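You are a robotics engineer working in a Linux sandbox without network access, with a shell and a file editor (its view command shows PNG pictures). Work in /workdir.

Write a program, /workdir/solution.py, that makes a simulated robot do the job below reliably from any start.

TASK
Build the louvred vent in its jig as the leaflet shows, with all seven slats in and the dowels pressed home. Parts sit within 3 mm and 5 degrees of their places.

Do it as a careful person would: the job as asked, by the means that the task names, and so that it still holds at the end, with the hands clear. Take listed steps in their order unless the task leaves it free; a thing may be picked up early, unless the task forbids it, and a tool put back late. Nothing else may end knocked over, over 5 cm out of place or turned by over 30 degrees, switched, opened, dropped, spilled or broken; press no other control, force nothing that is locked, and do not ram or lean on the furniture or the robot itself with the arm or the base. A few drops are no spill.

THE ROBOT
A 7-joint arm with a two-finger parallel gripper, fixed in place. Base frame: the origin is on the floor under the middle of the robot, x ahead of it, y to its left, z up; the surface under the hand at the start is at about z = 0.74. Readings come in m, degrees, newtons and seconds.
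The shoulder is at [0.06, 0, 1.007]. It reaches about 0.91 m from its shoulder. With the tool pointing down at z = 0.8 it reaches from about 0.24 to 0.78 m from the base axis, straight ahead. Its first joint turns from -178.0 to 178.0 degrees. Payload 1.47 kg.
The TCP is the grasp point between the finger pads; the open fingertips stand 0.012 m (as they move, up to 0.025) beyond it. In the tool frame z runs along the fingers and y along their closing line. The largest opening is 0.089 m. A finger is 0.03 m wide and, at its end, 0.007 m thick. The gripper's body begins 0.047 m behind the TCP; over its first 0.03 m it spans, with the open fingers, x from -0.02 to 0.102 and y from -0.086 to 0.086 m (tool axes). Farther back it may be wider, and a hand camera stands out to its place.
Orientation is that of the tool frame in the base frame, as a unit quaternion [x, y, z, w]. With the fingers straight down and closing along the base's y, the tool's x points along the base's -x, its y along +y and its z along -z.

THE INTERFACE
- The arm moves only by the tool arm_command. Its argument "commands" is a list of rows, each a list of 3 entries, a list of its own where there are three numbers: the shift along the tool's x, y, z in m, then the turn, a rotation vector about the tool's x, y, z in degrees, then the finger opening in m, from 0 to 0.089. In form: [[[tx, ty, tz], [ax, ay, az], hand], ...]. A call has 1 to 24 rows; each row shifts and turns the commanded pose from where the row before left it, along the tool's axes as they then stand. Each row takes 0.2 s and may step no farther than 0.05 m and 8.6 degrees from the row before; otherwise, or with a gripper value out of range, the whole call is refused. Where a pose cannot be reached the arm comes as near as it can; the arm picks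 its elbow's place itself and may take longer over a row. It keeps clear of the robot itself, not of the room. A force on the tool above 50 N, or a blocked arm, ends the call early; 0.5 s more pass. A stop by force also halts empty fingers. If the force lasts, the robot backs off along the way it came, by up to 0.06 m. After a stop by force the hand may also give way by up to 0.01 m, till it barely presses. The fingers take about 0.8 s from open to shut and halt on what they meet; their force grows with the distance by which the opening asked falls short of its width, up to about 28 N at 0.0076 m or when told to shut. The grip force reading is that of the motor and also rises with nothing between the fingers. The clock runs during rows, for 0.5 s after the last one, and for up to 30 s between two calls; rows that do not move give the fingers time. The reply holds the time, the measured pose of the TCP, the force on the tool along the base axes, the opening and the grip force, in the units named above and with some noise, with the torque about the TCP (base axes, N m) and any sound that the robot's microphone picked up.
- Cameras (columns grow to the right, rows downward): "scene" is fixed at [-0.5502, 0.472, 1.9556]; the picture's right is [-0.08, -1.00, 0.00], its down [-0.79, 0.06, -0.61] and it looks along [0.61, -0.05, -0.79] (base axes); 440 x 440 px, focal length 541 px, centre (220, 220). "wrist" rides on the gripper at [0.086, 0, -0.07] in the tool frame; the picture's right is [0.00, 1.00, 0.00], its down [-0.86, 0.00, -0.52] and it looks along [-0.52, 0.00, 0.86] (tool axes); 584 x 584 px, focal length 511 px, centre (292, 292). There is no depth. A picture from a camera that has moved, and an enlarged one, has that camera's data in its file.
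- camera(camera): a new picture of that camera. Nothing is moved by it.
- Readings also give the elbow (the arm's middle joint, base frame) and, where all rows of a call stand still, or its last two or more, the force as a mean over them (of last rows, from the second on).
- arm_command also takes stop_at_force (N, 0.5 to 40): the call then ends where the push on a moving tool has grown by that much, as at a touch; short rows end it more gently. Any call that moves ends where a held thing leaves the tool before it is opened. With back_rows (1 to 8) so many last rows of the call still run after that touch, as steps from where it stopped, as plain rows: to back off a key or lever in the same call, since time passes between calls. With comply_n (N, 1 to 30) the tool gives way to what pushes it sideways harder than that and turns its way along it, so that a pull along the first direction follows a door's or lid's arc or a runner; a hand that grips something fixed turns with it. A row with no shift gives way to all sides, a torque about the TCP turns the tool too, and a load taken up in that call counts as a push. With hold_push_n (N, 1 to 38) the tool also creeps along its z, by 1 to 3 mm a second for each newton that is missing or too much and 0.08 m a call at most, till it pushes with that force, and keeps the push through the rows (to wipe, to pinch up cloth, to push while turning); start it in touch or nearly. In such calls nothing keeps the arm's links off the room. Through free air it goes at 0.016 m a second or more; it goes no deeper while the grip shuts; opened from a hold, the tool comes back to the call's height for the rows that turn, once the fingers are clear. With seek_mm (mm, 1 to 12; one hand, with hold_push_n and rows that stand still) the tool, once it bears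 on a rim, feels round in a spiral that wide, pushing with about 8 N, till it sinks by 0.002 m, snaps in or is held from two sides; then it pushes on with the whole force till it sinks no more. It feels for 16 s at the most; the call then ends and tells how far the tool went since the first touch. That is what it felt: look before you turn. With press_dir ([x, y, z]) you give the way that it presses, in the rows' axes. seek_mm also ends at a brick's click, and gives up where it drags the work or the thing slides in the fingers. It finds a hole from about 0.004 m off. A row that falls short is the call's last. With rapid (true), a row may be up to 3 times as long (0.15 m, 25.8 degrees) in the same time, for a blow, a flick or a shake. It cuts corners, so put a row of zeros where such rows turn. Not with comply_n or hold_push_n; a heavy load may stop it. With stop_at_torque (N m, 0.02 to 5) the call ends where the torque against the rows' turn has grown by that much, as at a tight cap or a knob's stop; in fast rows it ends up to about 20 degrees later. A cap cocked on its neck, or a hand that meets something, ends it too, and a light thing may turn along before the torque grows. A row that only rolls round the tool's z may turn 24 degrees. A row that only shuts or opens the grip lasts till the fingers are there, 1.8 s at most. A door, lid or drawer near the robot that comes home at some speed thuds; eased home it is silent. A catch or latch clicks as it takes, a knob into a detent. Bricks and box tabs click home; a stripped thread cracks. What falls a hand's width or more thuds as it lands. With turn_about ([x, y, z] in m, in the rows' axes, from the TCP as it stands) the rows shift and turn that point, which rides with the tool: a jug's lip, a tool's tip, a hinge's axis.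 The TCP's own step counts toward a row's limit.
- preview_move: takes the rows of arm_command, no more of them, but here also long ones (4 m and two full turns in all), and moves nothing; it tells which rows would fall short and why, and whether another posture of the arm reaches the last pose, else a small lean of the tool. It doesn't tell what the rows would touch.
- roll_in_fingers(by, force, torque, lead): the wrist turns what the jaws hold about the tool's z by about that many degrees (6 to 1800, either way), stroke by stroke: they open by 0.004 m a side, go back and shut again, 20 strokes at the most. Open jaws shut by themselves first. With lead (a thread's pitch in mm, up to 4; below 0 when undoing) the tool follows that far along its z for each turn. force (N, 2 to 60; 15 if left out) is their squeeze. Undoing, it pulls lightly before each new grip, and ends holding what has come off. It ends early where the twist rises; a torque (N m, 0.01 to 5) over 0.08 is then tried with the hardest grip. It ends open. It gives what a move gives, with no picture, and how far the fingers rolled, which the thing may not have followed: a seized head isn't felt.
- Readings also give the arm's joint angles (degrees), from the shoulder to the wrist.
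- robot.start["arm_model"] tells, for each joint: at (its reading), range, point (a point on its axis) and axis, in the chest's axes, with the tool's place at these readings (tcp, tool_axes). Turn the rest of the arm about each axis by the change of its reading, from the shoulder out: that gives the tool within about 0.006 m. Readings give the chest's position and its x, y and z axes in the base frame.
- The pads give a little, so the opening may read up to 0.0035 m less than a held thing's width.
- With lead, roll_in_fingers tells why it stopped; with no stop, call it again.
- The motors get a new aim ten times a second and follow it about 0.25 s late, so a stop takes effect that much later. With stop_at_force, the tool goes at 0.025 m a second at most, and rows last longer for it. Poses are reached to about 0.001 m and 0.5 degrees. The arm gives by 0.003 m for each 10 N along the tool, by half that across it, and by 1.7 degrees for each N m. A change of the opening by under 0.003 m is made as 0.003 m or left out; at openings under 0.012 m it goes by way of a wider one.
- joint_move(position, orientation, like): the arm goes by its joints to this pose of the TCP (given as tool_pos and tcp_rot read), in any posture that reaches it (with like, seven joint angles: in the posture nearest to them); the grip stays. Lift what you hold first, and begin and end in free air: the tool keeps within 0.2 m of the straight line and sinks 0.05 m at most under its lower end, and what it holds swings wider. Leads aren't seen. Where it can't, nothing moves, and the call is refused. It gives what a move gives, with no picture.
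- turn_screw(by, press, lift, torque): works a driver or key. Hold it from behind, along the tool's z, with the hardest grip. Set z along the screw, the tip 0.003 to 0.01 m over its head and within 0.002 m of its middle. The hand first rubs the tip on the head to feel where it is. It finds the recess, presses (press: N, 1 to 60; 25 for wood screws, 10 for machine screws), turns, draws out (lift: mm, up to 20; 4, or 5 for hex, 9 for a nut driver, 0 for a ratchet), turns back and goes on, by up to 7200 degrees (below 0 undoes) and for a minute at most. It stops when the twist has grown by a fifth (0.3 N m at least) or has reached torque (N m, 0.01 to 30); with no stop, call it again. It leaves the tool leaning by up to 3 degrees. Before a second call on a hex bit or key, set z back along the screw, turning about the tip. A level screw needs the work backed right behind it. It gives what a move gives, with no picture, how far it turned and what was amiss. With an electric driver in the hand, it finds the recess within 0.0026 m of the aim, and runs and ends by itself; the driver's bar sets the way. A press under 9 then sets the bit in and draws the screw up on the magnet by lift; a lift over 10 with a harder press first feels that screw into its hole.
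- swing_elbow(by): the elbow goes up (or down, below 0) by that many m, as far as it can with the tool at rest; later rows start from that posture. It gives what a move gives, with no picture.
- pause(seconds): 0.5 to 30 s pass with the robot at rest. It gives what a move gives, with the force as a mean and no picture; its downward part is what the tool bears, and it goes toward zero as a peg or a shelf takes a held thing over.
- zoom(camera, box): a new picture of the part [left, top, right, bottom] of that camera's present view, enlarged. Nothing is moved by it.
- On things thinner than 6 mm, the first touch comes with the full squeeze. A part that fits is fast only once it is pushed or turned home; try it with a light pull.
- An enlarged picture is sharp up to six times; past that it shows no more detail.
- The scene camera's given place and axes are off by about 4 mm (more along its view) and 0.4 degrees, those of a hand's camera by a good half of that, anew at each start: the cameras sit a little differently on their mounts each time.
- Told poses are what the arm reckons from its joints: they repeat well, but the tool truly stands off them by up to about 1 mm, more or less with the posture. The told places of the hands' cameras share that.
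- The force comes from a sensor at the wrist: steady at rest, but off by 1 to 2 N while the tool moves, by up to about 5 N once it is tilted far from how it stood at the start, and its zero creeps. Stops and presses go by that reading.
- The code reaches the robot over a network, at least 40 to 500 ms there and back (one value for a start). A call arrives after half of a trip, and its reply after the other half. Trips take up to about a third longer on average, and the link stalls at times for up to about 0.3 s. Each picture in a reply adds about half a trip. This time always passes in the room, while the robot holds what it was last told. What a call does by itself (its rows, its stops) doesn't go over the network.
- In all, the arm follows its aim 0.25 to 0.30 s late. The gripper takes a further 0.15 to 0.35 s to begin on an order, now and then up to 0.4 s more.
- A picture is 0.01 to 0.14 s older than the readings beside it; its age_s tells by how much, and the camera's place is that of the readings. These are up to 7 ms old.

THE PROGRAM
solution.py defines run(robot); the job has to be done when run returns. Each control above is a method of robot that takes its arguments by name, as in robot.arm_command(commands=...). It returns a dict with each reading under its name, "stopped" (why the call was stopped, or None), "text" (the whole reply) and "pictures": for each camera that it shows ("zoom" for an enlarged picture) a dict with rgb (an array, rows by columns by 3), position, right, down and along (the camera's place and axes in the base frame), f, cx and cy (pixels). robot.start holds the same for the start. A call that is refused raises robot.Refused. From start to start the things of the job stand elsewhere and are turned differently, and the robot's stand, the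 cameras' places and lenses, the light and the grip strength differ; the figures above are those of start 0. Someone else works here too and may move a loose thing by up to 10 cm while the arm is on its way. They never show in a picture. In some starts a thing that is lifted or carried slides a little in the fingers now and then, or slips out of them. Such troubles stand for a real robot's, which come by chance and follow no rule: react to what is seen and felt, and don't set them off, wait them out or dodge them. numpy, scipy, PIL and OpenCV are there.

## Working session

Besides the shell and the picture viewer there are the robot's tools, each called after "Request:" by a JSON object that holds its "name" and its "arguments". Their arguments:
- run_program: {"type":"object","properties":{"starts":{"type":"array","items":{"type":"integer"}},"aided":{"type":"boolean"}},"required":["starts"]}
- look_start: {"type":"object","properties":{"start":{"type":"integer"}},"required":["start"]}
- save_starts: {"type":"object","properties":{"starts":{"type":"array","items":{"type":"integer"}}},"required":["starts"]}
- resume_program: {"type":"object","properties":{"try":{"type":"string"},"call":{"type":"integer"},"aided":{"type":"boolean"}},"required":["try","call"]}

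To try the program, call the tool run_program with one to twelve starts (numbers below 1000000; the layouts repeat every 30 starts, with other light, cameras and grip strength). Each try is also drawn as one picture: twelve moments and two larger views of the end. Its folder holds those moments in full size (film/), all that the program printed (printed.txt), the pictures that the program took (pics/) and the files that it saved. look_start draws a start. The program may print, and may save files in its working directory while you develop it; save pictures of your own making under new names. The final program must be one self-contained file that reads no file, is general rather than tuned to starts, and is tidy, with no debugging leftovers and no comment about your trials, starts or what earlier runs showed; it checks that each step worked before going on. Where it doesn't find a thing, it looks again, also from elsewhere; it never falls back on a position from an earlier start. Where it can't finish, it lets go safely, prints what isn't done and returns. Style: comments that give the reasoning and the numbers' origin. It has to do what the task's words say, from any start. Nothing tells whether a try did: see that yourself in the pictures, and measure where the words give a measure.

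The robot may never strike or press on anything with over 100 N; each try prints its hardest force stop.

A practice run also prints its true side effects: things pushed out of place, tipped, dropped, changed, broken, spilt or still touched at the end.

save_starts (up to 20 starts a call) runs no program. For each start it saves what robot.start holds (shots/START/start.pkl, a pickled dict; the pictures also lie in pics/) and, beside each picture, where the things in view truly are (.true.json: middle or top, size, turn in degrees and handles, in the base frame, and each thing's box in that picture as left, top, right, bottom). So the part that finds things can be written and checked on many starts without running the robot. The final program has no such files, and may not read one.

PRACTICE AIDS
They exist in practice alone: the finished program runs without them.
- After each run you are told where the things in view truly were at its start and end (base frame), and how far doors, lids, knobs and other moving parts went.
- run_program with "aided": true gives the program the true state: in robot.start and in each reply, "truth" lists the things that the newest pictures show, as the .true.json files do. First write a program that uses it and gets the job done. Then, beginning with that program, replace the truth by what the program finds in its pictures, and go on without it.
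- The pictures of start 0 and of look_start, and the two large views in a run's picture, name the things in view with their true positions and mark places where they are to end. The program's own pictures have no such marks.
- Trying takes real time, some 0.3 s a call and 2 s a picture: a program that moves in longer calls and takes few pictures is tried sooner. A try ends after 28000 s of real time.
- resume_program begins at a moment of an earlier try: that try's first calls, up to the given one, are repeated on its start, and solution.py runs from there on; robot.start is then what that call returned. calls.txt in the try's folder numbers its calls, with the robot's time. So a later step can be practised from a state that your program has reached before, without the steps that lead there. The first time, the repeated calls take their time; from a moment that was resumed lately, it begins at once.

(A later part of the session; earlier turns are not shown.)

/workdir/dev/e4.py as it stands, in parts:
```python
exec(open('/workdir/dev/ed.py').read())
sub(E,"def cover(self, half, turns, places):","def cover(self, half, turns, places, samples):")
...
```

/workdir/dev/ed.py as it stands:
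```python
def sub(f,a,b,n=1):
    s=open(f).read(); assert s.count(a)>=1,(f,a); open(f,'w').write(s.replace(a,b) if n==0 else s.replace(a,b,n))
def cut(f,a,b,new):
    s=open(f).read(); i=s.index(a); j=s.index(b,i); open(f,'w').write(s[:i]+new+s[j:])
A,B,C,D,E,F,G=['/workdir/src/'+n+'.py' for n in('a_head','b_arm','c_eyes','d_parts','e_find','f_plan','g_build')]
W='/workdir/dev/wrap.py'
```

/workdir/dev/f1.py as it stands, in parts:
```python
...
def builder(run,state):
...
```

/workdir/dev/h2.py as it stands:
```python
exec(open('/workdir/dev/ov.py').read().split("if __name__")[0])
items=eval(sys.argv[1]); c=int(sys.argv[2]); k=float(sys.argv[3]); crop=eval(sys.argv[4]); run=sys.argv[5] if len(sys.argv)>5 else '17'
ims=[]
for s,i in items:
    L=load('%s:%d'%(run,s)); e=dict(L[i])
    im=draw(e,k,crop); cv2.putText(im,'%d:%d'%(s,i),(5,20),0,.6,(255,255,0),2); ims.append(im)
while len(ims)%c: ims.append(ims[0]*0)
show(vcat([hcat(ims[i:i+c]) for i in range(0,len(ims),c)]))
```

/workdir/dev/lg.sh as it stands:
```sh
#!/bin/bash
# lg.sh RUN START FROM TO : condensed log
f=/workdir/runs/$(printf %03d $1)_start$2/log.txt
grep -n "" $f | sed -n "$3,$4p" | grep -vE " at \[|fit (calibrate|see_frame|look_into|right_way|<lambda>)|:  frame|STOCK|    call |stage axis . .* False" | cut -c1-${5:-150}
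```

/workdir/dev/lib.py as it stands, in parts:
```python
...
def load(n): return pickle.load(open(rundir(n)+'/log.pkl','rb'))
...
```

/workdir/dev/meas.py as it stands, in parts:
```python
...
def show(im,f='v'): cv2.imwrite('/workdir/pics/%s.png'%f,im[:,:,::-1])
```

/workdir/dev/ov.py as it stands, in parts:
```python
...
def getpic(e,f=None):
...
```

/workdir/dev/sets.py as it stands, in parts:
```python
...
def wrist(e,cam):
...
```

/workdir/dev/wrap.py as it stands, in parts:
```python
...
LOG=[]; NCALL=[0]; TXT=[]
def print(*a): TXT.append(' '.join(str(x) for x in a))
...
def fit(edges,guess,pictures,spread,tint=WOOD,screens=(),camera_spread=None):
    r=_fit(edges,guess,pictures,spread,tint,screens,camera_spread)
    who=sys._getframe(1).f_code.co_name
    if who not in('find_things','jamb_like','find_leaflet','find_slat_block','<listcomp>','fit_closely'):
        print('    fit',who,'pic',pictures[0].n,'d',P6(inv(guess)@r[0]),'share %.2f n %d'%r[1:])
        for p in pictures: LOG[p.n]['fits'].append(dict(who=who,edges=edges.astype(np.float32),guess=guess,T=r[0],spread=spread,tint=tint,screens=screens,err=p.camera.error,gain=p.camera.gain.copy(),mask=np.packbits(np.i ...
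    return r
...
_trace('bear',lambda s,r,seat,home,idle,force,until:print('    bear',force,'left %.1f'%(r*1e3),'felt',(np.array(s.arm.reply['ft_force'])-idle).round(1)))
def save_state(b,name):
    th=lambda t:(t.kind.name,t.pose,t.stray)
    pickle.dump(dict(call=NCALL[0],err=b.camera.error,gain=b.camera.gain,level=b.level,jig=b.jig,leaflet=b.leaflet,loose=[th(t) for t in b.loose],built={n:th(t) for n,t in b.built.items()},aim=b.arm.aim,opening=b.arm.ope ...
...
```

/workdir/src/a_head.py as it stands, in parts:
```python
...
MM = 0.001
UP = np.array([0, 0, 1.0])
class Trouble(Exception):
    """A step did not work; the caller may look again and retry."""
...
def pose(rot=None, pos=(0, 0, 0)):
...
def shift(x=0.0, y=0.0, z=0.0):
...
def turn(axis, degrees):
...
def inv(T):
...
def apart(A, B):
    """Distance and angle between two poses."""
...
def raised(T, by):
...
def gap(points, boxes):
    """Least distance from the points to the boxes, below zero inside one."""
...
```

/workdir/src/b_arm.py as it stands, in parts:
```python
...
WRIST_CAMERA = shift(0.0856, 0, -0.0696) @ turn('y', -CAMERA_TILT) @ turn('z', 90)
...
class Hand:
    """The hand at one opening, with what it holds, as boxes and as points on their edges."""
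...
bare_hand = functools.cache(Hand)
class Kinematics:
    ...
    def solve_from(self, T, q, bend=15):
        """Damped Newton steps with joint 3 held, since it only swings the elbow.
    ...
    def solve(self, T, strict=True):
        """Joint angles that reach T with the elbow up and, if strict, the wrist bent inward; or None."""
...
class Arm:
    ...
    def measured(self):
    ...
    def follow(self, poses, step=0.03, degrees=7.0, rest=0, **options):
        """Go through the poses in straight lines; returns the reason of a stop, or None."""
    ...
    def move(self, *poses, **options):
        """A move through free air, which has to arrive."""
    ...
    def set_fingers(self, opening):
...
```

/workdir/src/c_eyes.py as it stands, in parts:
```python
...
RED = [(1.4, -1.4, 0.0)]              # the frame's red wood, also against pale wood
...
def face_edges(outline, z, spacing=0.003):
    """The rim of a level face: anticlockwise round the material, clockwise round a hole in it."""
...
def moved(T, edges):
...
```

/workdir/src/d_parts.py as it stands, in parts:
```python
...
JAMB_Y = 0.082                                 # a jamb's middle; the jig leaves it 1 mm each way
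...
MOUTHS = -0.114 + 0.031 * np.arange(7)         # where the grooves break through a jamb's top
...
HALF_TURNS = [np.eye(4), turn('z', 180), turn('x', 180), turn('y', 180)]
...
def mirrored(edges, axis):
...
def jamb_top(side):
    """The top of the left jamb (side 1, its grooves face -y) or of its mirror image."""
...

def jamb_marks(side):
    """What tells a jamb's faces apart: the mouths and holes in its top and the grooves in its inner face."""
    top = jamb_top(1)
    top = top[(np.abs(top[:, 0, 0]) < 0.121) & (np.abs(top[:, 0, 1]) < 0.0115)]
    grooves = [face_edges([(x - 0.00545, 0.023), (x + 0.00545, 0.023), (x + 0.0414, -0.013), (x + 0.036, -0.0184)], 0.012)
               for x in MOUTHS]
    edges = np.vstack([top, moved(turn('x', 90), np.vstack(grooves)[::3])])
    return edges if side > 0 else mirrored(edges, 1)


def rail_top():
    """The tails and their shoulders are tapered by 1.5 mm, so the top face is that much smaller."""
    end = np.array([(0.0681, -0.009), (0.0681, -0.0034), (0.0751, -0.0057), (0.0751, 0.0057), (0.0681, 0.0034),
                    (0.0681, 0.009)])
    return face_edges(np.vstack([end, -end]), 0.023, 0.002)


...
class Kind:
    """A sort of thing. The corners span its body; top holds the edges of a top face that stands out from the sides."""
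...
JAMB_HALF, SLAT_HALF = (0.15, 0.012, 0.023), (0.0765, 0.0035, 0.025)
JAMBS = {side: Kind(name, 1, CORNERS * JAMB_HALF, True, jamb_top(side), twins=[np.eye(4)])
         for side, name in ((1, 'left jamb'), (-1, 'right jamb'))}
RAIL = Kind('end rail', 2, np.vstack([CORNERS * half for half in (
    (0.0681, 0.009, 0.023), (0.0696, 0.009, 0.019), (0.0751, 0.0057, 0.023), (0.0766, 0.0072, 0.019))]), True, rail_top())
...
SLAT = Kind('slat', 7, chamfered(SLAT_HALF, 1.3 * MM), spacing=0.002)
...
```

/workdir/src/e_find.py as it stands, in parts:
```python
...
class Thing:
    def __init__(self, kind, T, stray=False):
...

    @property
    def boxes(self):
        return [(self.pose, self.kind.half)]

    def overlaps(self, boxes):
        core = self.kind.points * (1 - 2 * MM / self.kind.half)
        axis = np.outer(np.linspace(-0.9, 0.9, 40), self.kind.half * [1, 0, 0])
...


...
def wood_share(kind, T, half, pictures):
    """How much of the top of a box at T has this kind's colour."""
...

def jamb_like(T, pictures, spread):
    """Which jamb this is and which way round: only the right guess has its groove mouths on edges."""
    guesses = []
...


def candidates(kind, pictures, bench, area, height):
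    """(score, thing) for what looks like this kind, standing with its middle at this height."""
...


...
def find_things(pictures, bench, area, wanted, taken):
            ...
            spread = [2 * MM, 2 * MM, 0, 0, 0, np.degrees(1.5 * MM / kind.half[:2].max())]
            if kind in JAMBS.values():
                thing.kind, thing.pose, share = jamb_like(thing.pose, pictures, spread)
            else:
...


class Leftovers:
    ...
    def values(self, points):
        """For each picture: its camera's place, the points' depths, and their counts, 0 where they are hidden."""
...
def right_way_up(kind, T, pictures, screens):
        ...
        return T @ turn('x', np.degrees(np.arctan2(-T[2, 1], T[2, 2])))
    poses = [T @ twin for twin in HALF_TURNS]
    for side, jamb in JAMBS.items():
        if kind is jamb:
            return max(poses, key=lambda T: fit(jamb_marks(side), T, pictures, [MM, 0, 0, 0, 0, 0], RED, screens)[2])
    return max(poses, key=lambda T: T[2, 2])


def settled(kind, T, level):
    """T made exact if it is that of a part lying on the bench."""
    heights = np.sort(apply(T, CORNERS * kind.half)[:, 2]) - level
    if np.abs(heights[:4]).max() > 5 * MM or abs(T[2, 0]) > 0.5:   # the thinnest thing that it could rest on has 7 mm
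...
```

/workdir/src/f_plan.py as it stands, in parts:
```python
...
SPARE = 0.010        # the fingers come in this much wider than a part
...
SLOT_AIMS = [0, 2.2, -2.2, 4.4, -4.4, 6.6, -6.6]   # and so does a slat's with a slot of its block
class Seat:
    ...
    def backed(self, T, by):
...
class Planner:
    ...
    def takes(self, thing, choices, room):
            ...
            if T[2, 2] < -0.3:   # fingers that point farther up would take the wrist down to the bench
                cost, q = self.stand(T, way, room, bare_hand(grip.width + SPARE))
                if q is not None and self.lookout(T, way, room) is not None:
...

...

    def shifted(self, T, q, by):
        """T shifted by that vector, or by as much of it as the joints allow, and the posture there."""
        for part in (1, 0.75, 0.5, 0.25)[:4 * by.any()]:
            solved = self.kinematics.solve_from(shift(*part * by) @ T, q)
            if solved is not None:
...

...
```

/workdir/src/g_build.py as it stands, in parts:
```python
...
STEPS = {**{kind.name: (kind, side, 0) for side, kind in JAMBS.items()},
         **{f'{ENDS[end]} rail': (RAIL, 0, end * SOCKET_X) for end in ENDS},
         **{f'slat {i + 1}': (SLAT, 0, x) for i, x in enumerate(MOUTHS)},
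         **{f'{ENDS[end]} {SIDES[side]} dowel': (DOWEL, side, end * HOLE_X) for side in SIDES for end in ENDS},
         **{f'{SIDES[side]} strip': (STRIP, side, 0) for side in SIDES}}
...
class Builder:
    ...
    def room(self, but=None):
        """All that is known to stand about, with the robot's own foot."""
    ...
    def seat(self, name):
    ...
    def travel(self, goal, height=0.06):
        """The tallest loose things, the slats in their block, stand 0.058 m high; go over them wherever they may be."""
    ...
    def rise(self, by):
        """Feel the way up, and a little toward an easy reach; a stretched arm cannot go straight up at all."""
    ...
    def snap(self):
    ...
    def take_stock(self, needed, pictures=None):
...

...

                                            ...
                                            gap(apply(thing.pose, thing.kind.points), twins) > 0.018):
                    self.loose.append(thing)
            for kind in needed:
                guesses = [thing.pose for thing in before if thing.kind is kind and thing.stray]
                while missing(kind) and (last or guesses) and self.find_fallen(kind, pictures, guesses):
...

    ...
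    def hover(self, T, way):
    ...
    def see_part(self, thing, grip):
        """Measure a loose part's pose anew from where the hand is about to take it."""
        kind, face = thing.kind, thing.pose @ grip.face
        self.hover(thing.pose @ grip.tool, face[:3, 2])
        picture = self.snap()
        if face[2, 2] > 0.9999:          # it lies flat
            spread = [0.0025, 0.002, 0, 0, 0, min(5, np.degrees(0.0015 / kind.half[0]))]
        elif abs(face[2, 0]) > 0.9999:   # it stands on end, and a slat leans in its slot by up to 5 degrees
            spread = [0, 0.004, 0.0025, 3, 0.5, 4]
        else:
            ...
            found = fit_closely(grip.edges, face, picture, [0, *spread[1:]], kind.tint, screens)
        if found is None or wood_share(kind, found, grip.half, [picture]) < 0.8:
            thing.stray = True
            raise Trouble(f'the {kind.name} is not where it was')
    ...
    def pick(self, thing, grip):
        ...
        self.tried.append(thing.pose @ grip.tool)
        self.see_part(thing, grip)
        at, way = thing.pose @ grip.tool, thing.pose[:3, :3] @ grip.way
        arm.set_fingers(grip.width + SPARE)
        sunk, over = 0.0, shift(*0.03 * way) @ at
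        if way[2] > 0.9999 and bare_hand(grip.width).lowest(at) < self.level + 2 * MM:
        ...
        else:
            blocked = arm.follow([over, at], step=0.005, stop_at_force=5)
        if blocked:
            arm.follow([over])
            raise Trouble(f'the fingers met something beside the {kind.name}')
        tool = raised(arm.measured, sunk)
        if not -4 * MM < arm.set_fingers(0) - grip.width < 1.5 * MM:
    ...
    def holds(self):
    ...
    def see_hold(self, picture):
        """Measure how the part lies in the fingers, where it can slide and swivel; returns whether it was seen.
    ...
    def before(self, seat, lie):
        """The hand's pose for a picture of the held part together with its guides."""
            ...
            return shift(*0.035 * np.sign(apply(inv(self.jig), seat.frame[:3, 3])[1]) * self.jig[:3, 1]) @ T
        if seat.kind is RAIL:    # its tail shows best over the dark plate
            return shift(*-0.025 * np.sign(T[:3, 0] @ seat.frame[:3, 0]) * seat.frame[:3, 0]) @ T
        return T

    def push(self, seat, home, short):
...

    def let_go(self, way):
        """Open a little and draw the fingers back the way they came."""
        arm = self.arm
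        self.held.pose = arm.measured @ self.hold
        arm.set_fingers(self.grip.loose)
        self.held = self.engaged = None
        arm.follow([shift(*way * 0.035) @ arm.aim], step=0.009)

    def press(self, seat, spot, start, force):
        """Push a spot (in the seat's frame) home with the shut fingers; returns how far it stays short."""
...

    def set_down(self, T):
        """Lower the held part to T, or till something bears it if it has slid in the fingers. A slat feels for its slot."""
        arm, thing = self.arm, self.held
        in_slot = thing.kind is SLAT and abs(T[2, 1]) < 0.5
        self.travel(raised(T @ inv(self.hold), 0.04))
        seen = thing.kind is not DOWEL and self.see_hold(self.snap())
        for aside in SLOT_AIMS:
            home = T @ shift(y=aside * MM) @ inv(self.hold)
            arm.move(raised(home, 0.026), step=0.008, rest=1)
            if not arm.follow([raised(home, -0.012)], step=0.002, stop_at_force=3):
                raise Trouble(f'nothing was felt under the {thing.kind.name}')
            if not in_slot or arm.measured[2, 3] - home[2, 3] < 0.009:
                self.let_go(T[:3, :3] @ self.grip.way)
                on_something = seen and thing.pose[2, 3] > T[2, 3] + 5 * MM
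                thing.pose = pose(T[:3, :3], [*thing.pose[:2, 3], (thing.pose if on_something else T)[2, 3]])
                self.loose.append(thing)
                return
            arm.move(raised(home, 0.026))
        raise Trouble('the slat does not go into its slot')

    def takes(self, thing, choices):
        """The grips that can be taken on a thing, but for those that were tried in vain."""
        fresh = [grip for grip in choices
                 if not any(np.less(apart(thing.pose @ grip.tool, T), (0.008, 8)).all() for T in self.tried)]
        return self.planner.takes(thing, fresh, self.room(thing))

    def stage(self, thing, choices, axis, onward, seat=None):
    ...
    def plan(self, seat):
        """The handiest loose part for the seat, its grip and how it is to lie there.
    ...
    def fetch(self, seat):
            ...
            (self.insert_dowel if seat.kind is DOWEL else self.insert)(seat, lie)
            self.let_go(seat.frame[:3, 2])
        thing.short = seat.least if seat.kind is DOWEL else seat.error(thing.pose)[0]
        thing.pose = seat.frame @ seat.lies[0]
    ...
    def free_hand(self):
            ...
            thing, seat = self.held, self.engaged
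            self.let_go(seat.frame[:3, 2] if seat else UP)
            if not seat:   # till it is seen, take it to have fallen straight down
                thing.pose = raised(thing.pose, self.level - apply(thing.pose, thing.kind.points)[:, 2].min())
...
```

View /workdir/pics/v.png

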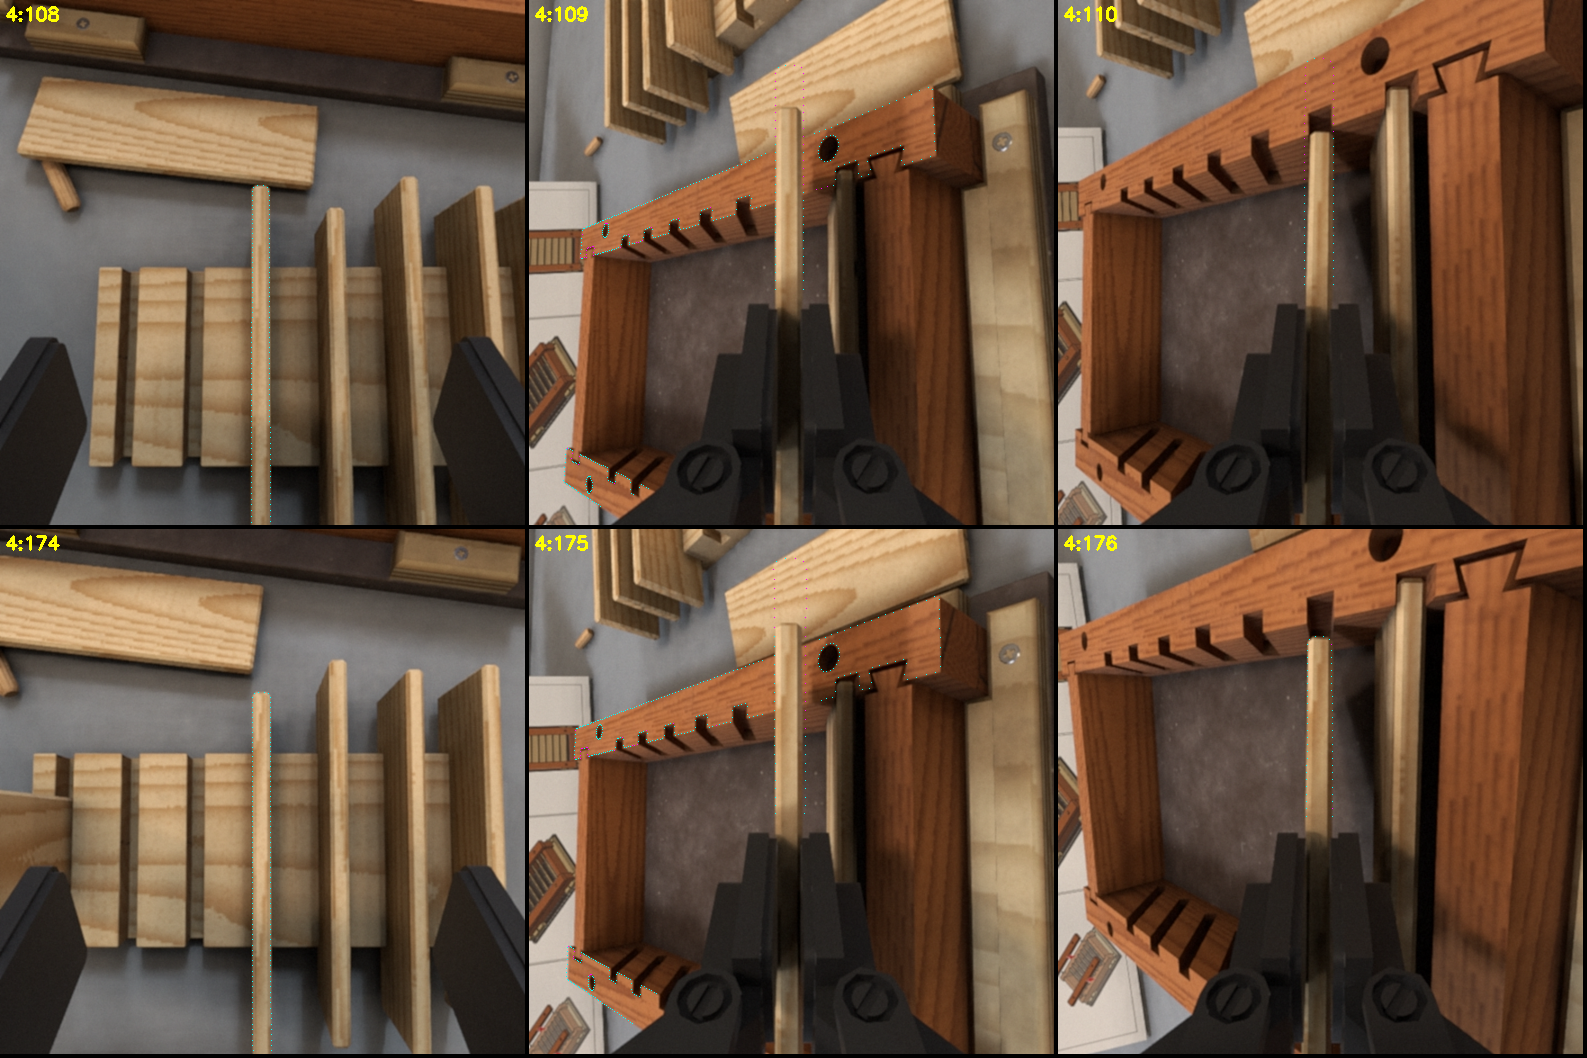

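```bash
cd /workdir; n=$(grep -n "^STEP 4" runs/029_start6/log.txt | head -1 | cut -d: -f1); dev/lg.sh 29 6 $n 2000 130 | grep -v "grain\|checked\|leftovers\|fit find_f" | head -82; grep -n "frame \[" runs/029_start6/log.txt | tail -8 | cut -c1-150
```

```text
219:STEP 4 slat 1 call 251 t 631.6 real 535
221:    close see_part pic 64 [-0.64  0.21  0.    0.    0.   -0.12]
224:  picked slat grip [ -4.6    0.    37.32 171.67   0.    54.13] cost 0.7 w 0.0071
225:DROP f 0.26 [390.  251.8 905.6 165.9]
226:Trouble: DROPPED.
227:  recover call 261 w 0.0 [389.8 251.8 905.4 165.9]
245:FALLEN slat [(array([406.6, 217.2, 758.1, 130.6]), array([-0.06,  0.87,  0.49]))]
247:STEP 4 slat 1 call 299 t 746.6 real 626
251:    close see_part pic 78 [ 0.43 -1.47  0.47  4.74  0.9   0.71]
254:  picked slat grip [ -71.01   22.99   -0.    -15.7   119.27 -119.27] cost 2.0 w 0.05
256:    hold pic 79 True [ 1.09 -1.08  0.37 -0.08]
258:  set down [  95.7  492.1  743.9 -135. ]
259:  stage axis 1 open True 588
262:    close see_part pic 80 [-1.05  0.95  0.   -0.   -0.    0.01]
266:  picked slat grip [-5.36 23.87 -0.   84.92 35.18 35.18] cost 2.0 w 0.05
268:    hold pic 81 True [ 6.05  5.94  0.   -0.06]
276:Trouble: the slat does not go into its slot.
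277:  recover call 349 w 0.05 [463.4 223.1 862.5  38.3]
279:    hold pic 83 True [-5.55 -6.54 -0.31 -0.03]
281:  set down [  96.9  492.3  743.9 -135. ]
299:FALLEN slat [(array([  96.5,  492.7,  743.9, -135.1]), array([0., 1., 0.]))]
301:STEP 4 slat 1 call 395 t 972.4 real 812
304:    close see_part pic 96 [ 0.32 -0.28  0.   -0.    0.   -0.03]
308:  picked slat grip [   5.36   23.87   -0.    -41.77 -100.84  100.84] cost 2.0 w 0.05
310:    hold pic 97 True [-5.76  5.9   0.01 -0.02]
317:  set down [460.5 220.7 833.9 -80.9]
318:  stage axis 0 open True 224
320:    close see_part pic 98 None
321:    close see_part pic 98 None
322:Trouble: the slat is not where it was.
323:  recover call 432 w 0.0888 [394.8 304.8 837.6 -52. ]
346:FALLEN slat [(array([454.7, 216.3, 824.9, 179.2]), array([-1.,  0.,  0.]))]
348:STEP 4 slat 1 call 476 t 1169.9 real 992
350:    close see_part pic 116 None
351:    close see_part pic 116 None
352:Trouble: the slat is not where it was.
353:  recover call 479 w 0.0888 [388.1 300.2 829.5 -51.3]
376:FALLEN slat [(array([454.5, 216.5, 824. , -57.6]), array([-1., -0.,  0.]))]
378:STEP 4 slat 1 call 525 t 1311.4 real 1126
380:    close see_part pic 134 None
381:    close see_part pic 134 None
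382:Trouble: the slat is not where it was.
383:  recover call 528 w 0.0888 [520.3 131.9 827.5 128. ]
406:FALLEN slat [(array([454.6, 216.5, 824.4, -63. ]), array([-1., -0.,  0.]))]
408:STEP 4 slat 1 call 574 t 1443.2 real 1259
410:    close see_part pic 152 [ 0.   -0.17 -1.05 -0.   -0.01 -0.01]
413:  picked slat grip [ -3.68   0.    35.87 173.87   0.    46.59] cost 1.0 w 0.0069
415:    hold pic 153 True [-0.56  0.41  0.96 -0.19]
417:  set down [454.7 216.7 773.4 -51.9]
418:  stage axis 2 onward True 264
420:    close see_part pic 154 [ 0.56 -0.57  0.    0.    0.    0.15]
423:  picked slat grip [   2.59   -0.     38.28   -0.   -157.     -0.  ] cost 0.46 w 0.0069
425:    hold pic 155 True [ 0.25 -0.33  1.11  0.09]
429:    hold pic 156 True [ 0.49  0.19 -1.21 -0.56]
430:    seat error 47.8 1.3 1.3
431:  entered False aim (0, 0) drift [ 0.69  0.37 -0.1  -0.  ]
433:  backed out True
434:    hold pic 157 True [-0.03 -0.34  0.23  0.05]
439:    hold pic 158 True [ 1.85  0.22 -1.36 -0.22]
440:    seat error 37.3 2.4 1.1
441:  entered True aim (0, 0) drift [0.63 1.4  0.61 0.1 ]
446:    fit see_seated pic 159 d [-0.    0.    6.07  0.    0.01 -0.  ] share 0.05 n 4
451:    fit see_seated pic 160 d [-0.   -0.   -6.1  -0.   -0.01  0.  ] share 0.10 n 7
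452:Trouble: the slat 1 is not seen in its place.
453:  recover call 623 w 0.0888 [354.8 352.5 973.3 -44.8]
471:FALLEN slat [(array([233.6, 321.3, 792.8, -24. ]), array([-0.32,  0.75,  0.58]))]
473:STEP 4 slat 1 call 656 t 1652.1 real 1462
475:    close see_part pic 174 [ 0.33 -0.92  0.13  0.39  0.12 -0.23]
478:  picked slat grip [ -46.32    0.     41.87   -0.   -150.     -0.  ] cost 1.71 w 0.0071
480:    hold pic 175 True [-0.32  0.08 -0.17  0.09]
482:  set down [455.2 217.  773.4 128. ]
483:  stage axis 2 onward True 264
485:    close see_part pic 176 [0.52 1.23 0.   0.   0.   0.22]
488:  picked slat grip [ -1.56   0.    38.22 178.46   0.    23.49] cost 0.3 w 0.0071
490:    hold pic 177 True [-0.25  0.36  1.06 -0.04]
495:    hold pic 178 True [-1.37 -0.23 -1.47  0.31]
496:    seat error 35.9 2.3 1.2
497:  entered True aim (0, 0) drift [ 0.27  0.22 -0.49  0.01]
502:    fit see_seated pic 179 d [-0.    0.    3.53 -0.    0.01 -0.  ] share 0.15 n 11
507:    fit see_seated pic 180 d [-0.    0.    9.61 -0.    0.   -0.  ] share 0.09 n 5
508:Trouble: the slat 1 is not seen in its place.
509:  recover call 698 w 0.0888 [355.3 352.8 972.2 -44.9]
194:  frame [('left jamb', array([ 0.3, 81.9, 23. , -0. ])), ('right jamb', array([  0.7, -81.4,  23. ,  -0.1]))]
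216:  frame [('left jamb', array([ 0.3, 81.2, 23. , -0.1])), ('right jamb', array([  0.5, -82.3,  23. ,  -0.2]))]
445:  frame [('left jamb', array([ 0.3, 82.1, 23. , -0.1])), ('right jamb', array([ -0.1, -81.4,  23. ,  -0.1]))]
450:  frame [('left jamb', array([ 0.3, 81.7, 23. , -0.1])), ('right jamb', array([ -0.3, -82.1,  23. ,  -0. ]))]
501:  frame [('left jamb', array([ 0.3, 81.9, 23. , -0.1])), ('right jamb', array([  0.3, -81.3,  23. ,  -0.1]))]
506:  frame [('left jamb', array([ 0.3, 81.4, 23. , -0.2])), ('right jamb', array([  0.5, -82.1,  23. ,  -0. ]))]
660:  frame [('left jamb', array([ 0.3, 81.4, 23. , -0.2])), ('right jamb', array([  0.5, -82.1,  23. ,  -0. ]))]
665:  frame [('left jamb', array([ 0.3, 81.4, 23. , -0.2])), ('right jamb', array([  0.5, -82.1,  23. ,  -0. ]))]
```

```bash
cd /workdir; dev/lg.sh 29 6 20 100 150 | grep -v "grain\|checked"; grep -n "right_way\|<lambda>" runs/029_start6/log.txt | head -8 | cut -c1-150;  grep -n "<lambda>" runs/029_start4/log.txt | head -8 | cut -c1-150; sed -n '/def see_seated/,/# ----/p' src/g_build.py
```

```text
21:STEP 0 left jamb call 32 t 69.0 real 62
23:    close see_part pic 12 [0.44 0.42 0.   0.   0.   0.22]
26:  picked left jamb grip [  0.     0.    19.94 180.     0.     0.  ] cost 0.0 w 0.0239
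27:DROP f 0.07 [ 186.4  499.9  855.5 -150.5]
28:Trouble: DROPPED.
29:  recover call 42 w 0.0 [ 186.3  499.8  855.5 -150.3]
39:    leftovers 8 pics cover 2.00 (array([154.9, 531.6, 760.6,  44.6]), array([ 0.01,  1.  , -0.05]))
44:    leftovers 12 pics cover 8.74 (array([154.1, 530.7, 754.4,  44.5]), array([-0.  ,  1.  ,  0.09]))
45:    fit find_fallen pic 14 d [ 1.41 -2.49 -0.35  4.31 -0.    0.05] share 0.96 n 1880
46:    fit find_fallen pic 14 d [ 0.   -0.03 -0.    0.07 -0.   -0.  ] share 0.96 n 1880
51:FALLEN left jamb [(array([155. , 531.7, 752.4,  44.5]), array([0., 1., 0.]))]
53:STEP 0 left jamb call 79 t 188.3 real 157
56:    close see_part pic 26 None
57:    close see_part pic 26 [ 0.    0.42  0.   -0.   -0.   -0.02]
60:  picked left jamb grip [-35.94  19.15  -0.    84.92  35.18  35.18] cost 1.93 w 0.0461
63:    close see_hold pic 27 None
64:    hold pic 27 True [ 0.92 -1.36  0.    0.  ]
66:  set down [ 95.5 435.6 890.4 165. ]
67:  stage axis 0 open True 86
69:    close see_part pic 28 [-0.   -1.48 -0.12  0.34  0.04  0.08]
72:  picked left jamb grip [ -3.81   0.    24.1  173.87   0.    46.59] cost 1.0 w 0.0239
75:    close see_hold pic 29 None
76:    hold pic 29 True [ 0.06 -0.    0.32  0.58]
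78:  set down [237.4 576.9 763.4  45. ]
79:  stage axis 2 onward True 174
81:    close see_part pic 30 None
82:    close see_part pic 30 [-0.    0.    0.    0.    0.    0.06]
85:  picked left jamb grip [  0.     0.    19.94 180.     0.     0.  ] cost 0.0 w 0.0239
88:    close see_hold pic 31 None
89:    hold pic 31 True [ 0.3  -0.   -0.09 -0.08]
93:    close see_hold pic 32 None
94:    hold pic 32 True [ 0.09  0.   -0.01 -0.12]
95:    seat error -0.3 0.6 0.2
96:  entered True aim (0, 0) drift [0. 0. 0. 0.]
100:    fit see_seated pic 33 d [ 0.11  0.13  0.18  0.    0.   -0.  ] share 0.55 n 190
47:    fit <lambda> pic 14 d [-0.02  0.    0.    0.    0.    0.  ] share 0.38 n 77
48:    fit <lambda> pic 14 d [ 0.02  0.   -0.    0.    0.    0.  ] share 0.04 n 34
49:    fit <lambda> pic 14 d [-0.02  0.    0.    0.    0.    0.  ] share 0.01 n 5
50:    fit <lambda> pic 14 d [ 0.05  0.   -0.    0.    0.    0.  ] share 0.62 n 50
47:    fit <lambda> pic 14 d [0.01 0.   0.   0.   0.   0.  ] share 0.17 n 37
48:    fit <lambda> pic 14 d [0.01 0.   0.   0.   0.   0.  ] share 0.01 n 6
49:    fit <lambda> pic 14 d [-0. -0.  0.  0.  0.  0.] share 0.02 n 23
50:    fit <lambda> pic 14 d [0.14 0.   0.   0.   0.   0.  ] share 0.54 n 167
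78:    fit <lambda> pic 28 d [-0.02  0.    0.    0.    0.    0.  ] share 0.21 n 51
79:    fit <lambda> pic 28 d [0.02 0.   0.   0.   0.   0.  ] share 0.01 n 12
80:    fit <lambda> pic 28 d [ 0.02  0.   -0.    0.    0.    0.  ] share 0.03 n 27
81:    fit <lambda> pic 28 d [0.08 0.   0.   0.   0.   0.  ] share 0.56 n 185
    def see_seated(self, seat, pictures):
        """How far the seat's part shows from home along its way in, or None where it does not show there."""
        kind, home = seat.kind, seat.frame @ seat.lies[0]
        screens = placed(self.jig, JIG_BOXES) + boxes_of(thing for name, thing in self.built.items() if name != seat.name)
        # Only a slat's way in runs across the view; the depth of the other parts is felt.
        edges, spread = ((SLAT_TOP, [0.0003, 0.0003, 0.008, 0, 0.5, 0.1]) if kind is SLAT else
                         (kind.edges, [0.001, 0.001, 0.001, 0, 0, 0.3]))
        T, share, count = fit(edges, home, pictures, spread, kind.tint, screens)
        return seat.error(T)[0] if share > 0.4 and count > 8 else None

    # ------------------------------------------------------------------ picking up
```

```bash
cd /workdir; cat > /tmp/c2.py <<'EOF'
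import sys; sys.argv=sys.argv[:1]
exec(open('/workdir/dev/f2.py').read())
def marks(side):
    top=jamb_top(side); return top[(np.abs(top[:,0,0])<0.121)&(np.abs(top[:,0,1])<0.0115)]
for run in ['23:0','23:2','23:3','23:4','23:5','23:6','23:9','23:11','23:13','23:14','23:15','23:19','21:8','29:6']:
    b=builder(run,0); L=load(run); pics=[wrist(e,b.camera) for e in L[1:9] if e['data']['rgb'].shape[0]>500]; out=run.ljust(6)
    for t in b.loose:
        for side,k in JAMBS.items():
            if t.kind is k:
                out+=' S %.2f/%.2f'%tuple(fit(marks(side),t.pose@X,pics,np.zeros(6),RED)[1] for X in (np.eye(4),turn('z',180)))
    for e in L[:45]:
        for f in e['fits']:
            if f['who'] in('see_part','see_seated') and abs(np.abs(f['edges'][:,0,0]).max()-.15)<.001 and abs(np.abs(f['edges'][:,0,1]).max()-.012)<.001 and f['T'][2,2]>.99:
                p=getpic(e,f); r=max((fit(marks(s),f['T'],[p],np.zeros(6),RED)[1:] for s in(1,-1))); w=max(fit(marks(s),f['T']@turn('z',180)@shift(0.008),[p],np.zeros(6),RED)[1] for s in (1,-1)); out+=' %s %.2f(%d)/%.2f'%(f['who'][4],*r,w); break
    print(out)
EOF
OMP_NUM_THREADS=1 python /tmp/c2.py
```

```text
Traceback (most recent call last):
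  File "/tmp/c2.py", line 14, in <module>
    p=getpic(e,f); r=max((fit(marks(s),f['T'],[p],np.zeros(6),RED)[1:] for s in(1,-1))); w=max(fit(marks(s),f['T']@turn('z',180)@shift(0.008),[p],np.zeros(6),RED)[1] for s in (1,-1)); out+=' %s %.2f(%d)/%.2f'%(f['who'][4],*r,w); break
      ^^^^^^
NameError: name 'getpic' is not defined
```

```bash
cd /workdir; sed -i "2a exec(open('/workdir/dev/ov.py').read().split('if __name__')[0].split('read())')[1])" /tmp/c2.py; OMP_NUM_THREADS=1 python /tmp/c2.py
```

```text
23:0   S 0.71/0.00 S 0.66/0.00 s 0.77(74)/0.19 s 0.77(74)/0.21
23:2   S 0.70/0.00 S 0.86/0.00
23:3   S 0.45/0.00 S 0.52/0.02 s 0.79(76)/0.18
23:4   S 0.73/0.00 S 0.59/0.00 s 0.80(77)/0.19 s 0.71(68)/0.18
23:5   S 0.88/0.00 S 0.62/0.01 s 0.88(84)/0.20 s 0.83(80)/0.19
23:6   S 0.75/0.00 S 0.76/0.00 s 0.78(75)/0.18 s 0.74(71)/0.17
23:9   S 0.88/0.00 S 0.84/0.00 s 0.88(84)/0.22
23:11  S 0.75/0.00 S 0.76/0.00 s 0.83(80)/0.19 s 0.73(70)/0.18
23:13  S 0.89/0.00 S 0.89/0.00 s 0.82(79)/0.21 s 0.80(77)/0.19
23:14  S 0.80/0.00 S 0.75/0.00 s 0.86(83)/0.19 s 0.79(76)/0.20
23:15  S 0.76/0.00 S 0.92/0.01 s 0.96(92)/0.21 s 0.90(86)/0.19
23:19  S 0.87/0.00 S 0.77/0.00 s 0.83(80)/0.19 s 0.78(75)/0.18
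21:8   S 0.77/0.00 S 0.71/0.00 s 0.78(75)/0.19 s 0.73(70)/0.19
29:6   S 0.71/0.00 S 0.74/0.00 p 0.61(46)/0.21 p 0.00(0)/0.00 s 0.00(0)/0.00 p 0.58(44)/0.22 s 0.75(72)/0.17 s 0.00(0)/0.00 s 0.75(72)/0.17
```

```bash
cd /workdir; python - <<'EOF'
exec(open('/workdir/dev/ed.py').read())
cut(D,"def jamb_marks(side):","def rail_top():",'''def jamb_marks(side):
    """The mouths and holes in a jamb's top, which tell which way round it is."""
    top = jamb_top(side)
    return top[(np.abs(top[:, 0, 0]) < 0.121) & (np.abs(top[:, 0, 1]) < 0.0115)]


def jamb_grooves(side):
    grooves = [face_edges([(x - 0.00545, 0.023), (x + 0.00545, 0.023), (x + 0.0414, -0.013), (x + 0.036, -0.0184)], 0.012)
               for x in MOUTHS]
    edges = moved(turn('x', 90), np.vstack(grooves)[::3])
    return edges if side > 0 else mirrored(edges, 1)


''')
sub(D,'''RAIL = Kind('end rail\'''','''JAMB_SIDES = {kind: side for side, kind in JAMBS.items()}
RAIL = Kind('end rail\'''')
cut(E,"def jamb_like(","def candidates(",'''def right_way_round(kind, T, pictures, screens=()):
    """Whether a part that stands at T is as T says. Of a jamb's marks 0.45 or more show then, else 0.2 at most."""
    return kind not in JAMB_SIDES or fit(jamb_marks(JAMB_SIDES[kind]), T, pictures, np.zeros(6), RED, screens)[1] > 0.3


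def jamb_like(T, pictures, spread):
    """Which jamb this is, its pose and the share of its edges that show."""
    for kind, flip in itertools.product(JAMB_SIDES, (0, 180)):
        placing, share, _ = fit(kind.edges, T @ turn('z', flip), pictures, spread, kind.tint)
        if right_way_round(kind, placing, pictures):
            return kind, placing, share
    return kind, T, 0.0


''')
cut(E,"    poses = [T @ twin for twin in HALF_TURNS]\n    for side, jamb","def settled(",'''    poses = [T @ twin for twin in HALF_TURNS]
    if kind not in JAMB_SIDES:
        return max(poses, key=lambda T: T[2, 2])
    marks = np.vstack([jamb_marks(JAMB_SIDES[kind]), jamb_grooves(JAMB_SIDES[kind])])
    fits = [fit(marks, T, pictures, [MM, 0, 0, 0, 0, 0], RED, screens) for T in poses]
    # The grain alone puts up to 0.4 of the marks on some edge, so only what goes beyond that counts.
    return poses[np.argmax([count * (1 - 0.4 / share) if share else -np.inf for _, share, count in fits])]


''')
sub(E,"if kind in JAMBS.values():","if kind in JAMB_SIDES:")
sub(G,"        if kind in JAMBS.values():\n            return Seat","        if kind in JAMB_SIDES:\n            return Seat")
sub(G,"if share > 0.4 and count > 8 else None","if share > 0.4 and count > 8 and right_way_round(kind, T, pictures, screens) else None")
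sub(G,'''        if found is None or wood_share(kind, found, grip.half, [picture]) < 0.8:
''','''        if (found is None or wood_share(kind, found, grip.half, [picture]) < 0.8
                or thing.pose[2, 2] > 0.9 and not right_way_round(kind, found @ inv(grip.face), [picture], screens)):
''')
sub(W,"'find_slat_block',","'find_slat_block','right_way_round',")
EOF
OMP_NUM_THREADS=1 python dev/h2.py '[(6,98),(6,116),(6,134),(6,152),(4,132),(4,271)]' 3 0.8 '(0,0,584,584)' 29
```

```text
(no output)
```

View /workdir/pics/v.png

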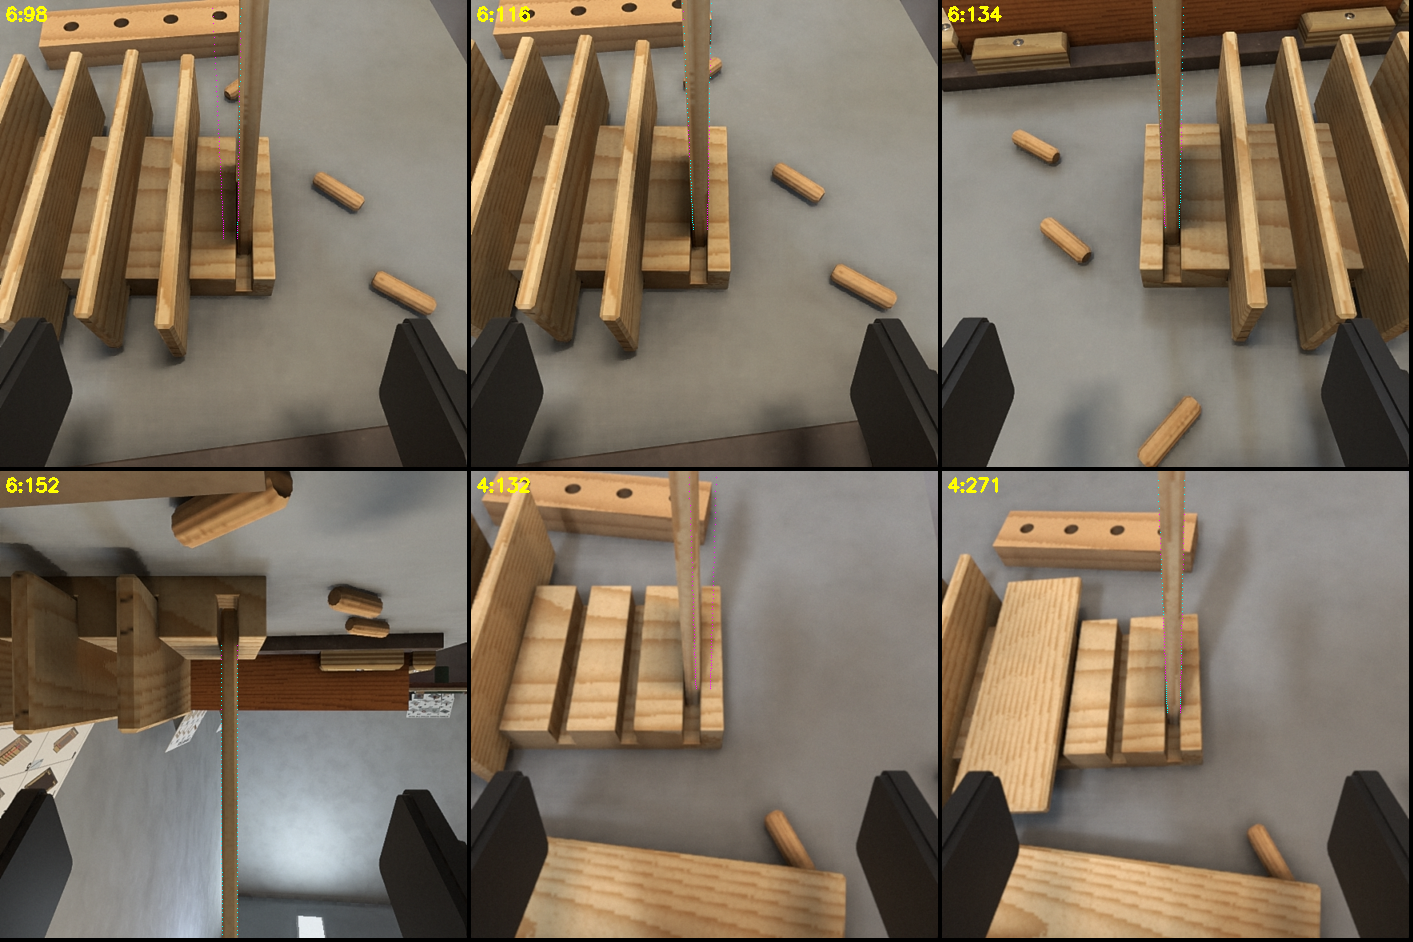

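```bash
cd /workdir; cat > /tmp/e2.py <<'EOF'
exec(open('/workdir/dev/ed.py').read())
sub(E,'''    def overlaps(self, boxes):''','''    @property
    def play(self):
        """How far it may be off sideways when the fingers come in: a slat on end leans by 6 degrees in its slot."""
        return 0.013 if self.kind is SLAT and abs(self.pose[2, 0]) > 0.99 else 0

    def overlaps(self, boxes):''')
sub(F,"bare_hand(grip.width + SPARE))","bare_hand(grip.width + SPARE + 2 * thing.play))")
sub(F,"def shifted(self, T, q, by):","def shifted(self, T, q, by, bend=15):")
sub(F,"solve_from(shift(*part * by) @ T, q)","solve_from(shift(*part * by) @ T, q, bend)")
sub(G,'''        self.hover(thing.pose @ grip.tool, face[:3, 2])
        picture = self.snap()
''','''        picture = self.snap()
''')
sub(G,'''   # it stands on end, and a slat leans in its slot by up to 5 degrees
            spread = [0, 0.004, 0.0025, 3, 0.5, 4]''','''   # it stands on end
            spread = [0, 0.0025, 0.0025, 3, 0.5, 3]''')
cut(G,"        self.see_part(thing, grip)\n        at, way","        sunk, over =",'''        self.hover(thing.pose @ grip.tool, thing.pose[:3, :3] @ grip.way)
        if not thing.play:
            self.see_part(thing, grip)
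        at, way = thing.pose @ grip.tool, thing.pose[:3, :3] @ grip.way
        wide = grip.width + SPARE + 2 * thing.play
        arm.set_fingers(wide)
''')
sub(G,'''            blocked = arm.follow([over, at], step=0.005, stop_at_force=5)
''','''            blocked = arm.follow([over, at], step=0.005, stop_at_force=5)
            if blocked and apart(arm.measured, at)[0] < 2.5 * MM:   # the pads have met what the part lies on
                at, blocked = shift(*0.8 * MM * way) @ arm.measured, False
                arm.move(at)
''')
sub(G,"            arm.set_fingers(grip.width + SPARE)\n","            arm.set_fingers(wide)\n")
sub(G,'''        if seat.kind is RAIL:    # its tail shows best over the dark plate
            return shift(*-0.025 * np.sign(T[:3, 0] @ seat.frame[:3, 0]) * seat.frame[:3, 0]) @ T
        return T
''','''        ahead = np.sign(T[:3, 0] @ seat.frame[:3, 0]) * seat.frame[:3, 0]
        if seat.kind is RAIL:    # its tail shows best over the dark plate
            return shift(*-0.025 * ahead) @ T
        if seat.kind is SLAT:    # its end has to show over the jamb, as pale things may lie beyond that
            eye = (T @ WRIST_CAMERA)[:3, 3] - seat.frame[:3, 3]
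            end = SLAT_HALF[0] * ahead + (seat.travel + 0.015 + SLAT_HALF[2]) * seat.frame[:3, 2]
            behind = end + (end - eye) * (JAMB_HALF[2] - end[2]) / (end - eye)[2]
            return shift(*np.clip(JAMB_Y - behind @ ahead, -0.05, 0) * ahead) @ T
        return T
''')
cut(G,"    def let_go(self","    def press(self",'''    def let_go(self, way):
        """Open a little and draw the fingers back the way they came, as far as the arm reaches."""
        arm = self.arm
        self.held = self.engaged = None
        arm.set_fingers(self.grip.loose)
        arm.follow([self.planner.shifted(arm.aim, arm.joints, 0.035 * way, bend=3)[0]], step=0.009)

''')
cut(G,"    def set_down(self","    def takes(self",'''    def set_down(self, T):
        """Lower the held part to T, or till something bears it if it has slid in the fingers.

        A slat feels for its slot, where it sinks 16 mm deeper than beside it.
        """
        arm, thing = self.arm, self.held
        in_slot, highest = thing.kind is SLAT and abs(T[2, 1]) < 0.5, 0
        self.travel(raised(T @ inv(self.hold), 0.04))
        seen = thing.kind.red and self.see_hold(self.snap())
        for aside in 2 * SLOT_AIMS:
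            home = T @ shift(y=aside * MM) @ inv(self.hold)
            arm.move(raised(home, 0.036), step=0.008, rest=1)
            if not (self.holds() and arm.follow([raised(home, -0.012)], step=0.002, stop_at_force=3)):
                raise Trouble(f'nothing was felt under the {thing.kind.name}')
            left = arm.measured[2, 3] - home[2, 3]
            highest = max(highest, left)
            if not in_slot or left < max(0.007, highest - 0.011):
                place = (arm.measured @ self.hold)[:3, 3]
                on_something = seen and left > 5 * MM
                thing.pose = pose(T[:3, :3], [*place[:2], place[2] if on_something else T[2, 3]])
                self.loose.append(thing)
                return self.let_go(T[:3, :3] @ self.grip.way)
            arm.move(raised(home, 0.036))
        raise Trouble('the slat does not go into its slot')

''')
sub(G,'''            self.let_go(seat.frame[:3, 2])
        thing.short''','''            thing.pose = self.arm.measured @ self.hold
            self.let_go(seat.frame[:3, 2])
        thing.short''')
sub(G,'''            self.let_go(seat.frame[:3, 2] if seat else UP)
            if not seat: ''','''            thing.pose = arm.measured @ self.hold
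            if not seat: ''')
sub(G,'''            self.loose.append(thing)
        self.rise(0.04)''','''            self.loose.append(thing)
            self.let_go(seat.frame[:3, 2] if seat else UP)
        self.rise(0.04)''')
sub(W,"def save_state(b,name):","""_ts=Builder.take_stock
def _take_stock(s,needed,pictures=None):
    save_state(s,'stateS%d.pkl'%len(LOG)); print('TAKE stock pic',len(LOG),[k.name for k in needed][:2]); _ts(s,needed,pictures)
Builder.take_stock=_take_stock
def save_state(b,name):""")
EOF
python /tmp/e2.py; cat > /tmp/c3.py <<'EOF'
import sys; sys.argv=sys.argv[:1]
exec(open('/workdir/dev/f2.py').read())
for run in ['23:0','23:4','23:5','23:6','23:13','23:14','23:19']:
    out=run
    for st in (4,7,10):
        b=builder(run,st); seat=b.seat(list(STEPS)[st]); b.tried=[]
        thing,grip,lie=b.plan(seat); b.hold=inv(grip.tool); T=b.before(seat,lie); T0=seat.backed(seat.frame@lie@grip.tool,seat.travel+0.015)
        q=b.kinematics.solve(T,strict=False); out+=' | lean %d shift %.0f q %s gap %.0f'%(grip.lean,apart(T,T0)[0]*1e3,None if q is None else q[[3,4,5,6]].round().astype(int),1e3*b.room(thing).gap(T,Hand(grip.width,[(b.hold,SLAT.half)])))
    print(out)
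EOF
OMP_NUM_THREADS=1 python /tmp/c3.py
```

```text
23:0 | lean 40 shift 28 q [ 159  -62   68 -154] gap 11 | lean 23 shift 11 q [ 159  -91   39 -156] gap 11 | lean 23 shift 11 q [ 143  -95   35 -159] gap 11
23:4 | lean 40 shift 28 q [ 160  -63   67 -154] gap 11 | lean 23 shift 11 q [ 160  -92   38 -156] gap 11 | lean 23 shift 11 q [ 143  -96   35 -158] gap 11
23:5 | lean 23 shift 11 q [ 159  -66   56 -153] gap 11 | lean 15 shift 3 q [ 153  -86   38 -153] gap 11 | lean 15 shift 3 q [ 138  -90   33 -157] gap 11
23:6 | lean 35 shift 23 q [ 157  -61   66 -153] gap 11 | lean 23 shift 11 q [ 155  -83   44 -156] gap 11 | lean 23 shift 11 q [ 139  -88   39 -160] gap 11
23:13 | lean 23 shift 11 q [ 161  -79   47 -156] gap 11 | lean 23 shift 11 q [ 146  -87   41 -158] gap 11 | lean 15 shift 3 q [ 133  -98   26 -159] gap 11
23:14 | lean 23 shift 11 q [ 159  -66   56 -153] gap 11 | lean 15 shift 3 q [ 153  -87   37 -153] gap 11 | lean 15 shift 3 q [ 138  -91   32 -157] gap 11
23:19 | lean 15 shift 3 q [ 160  -83   40 -153] gap 11 | lean 15 shift 3 q [ 146  -90   34 -155] gap 11 | lean 15 shift 3 q [ 129  -91   30 -161] gap 11
```

```bash
cd /workdir; python dev/mk.py 0 17; python -m pyflakes solution.py 2>/dev/null | head
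```

```text
(no output)
```

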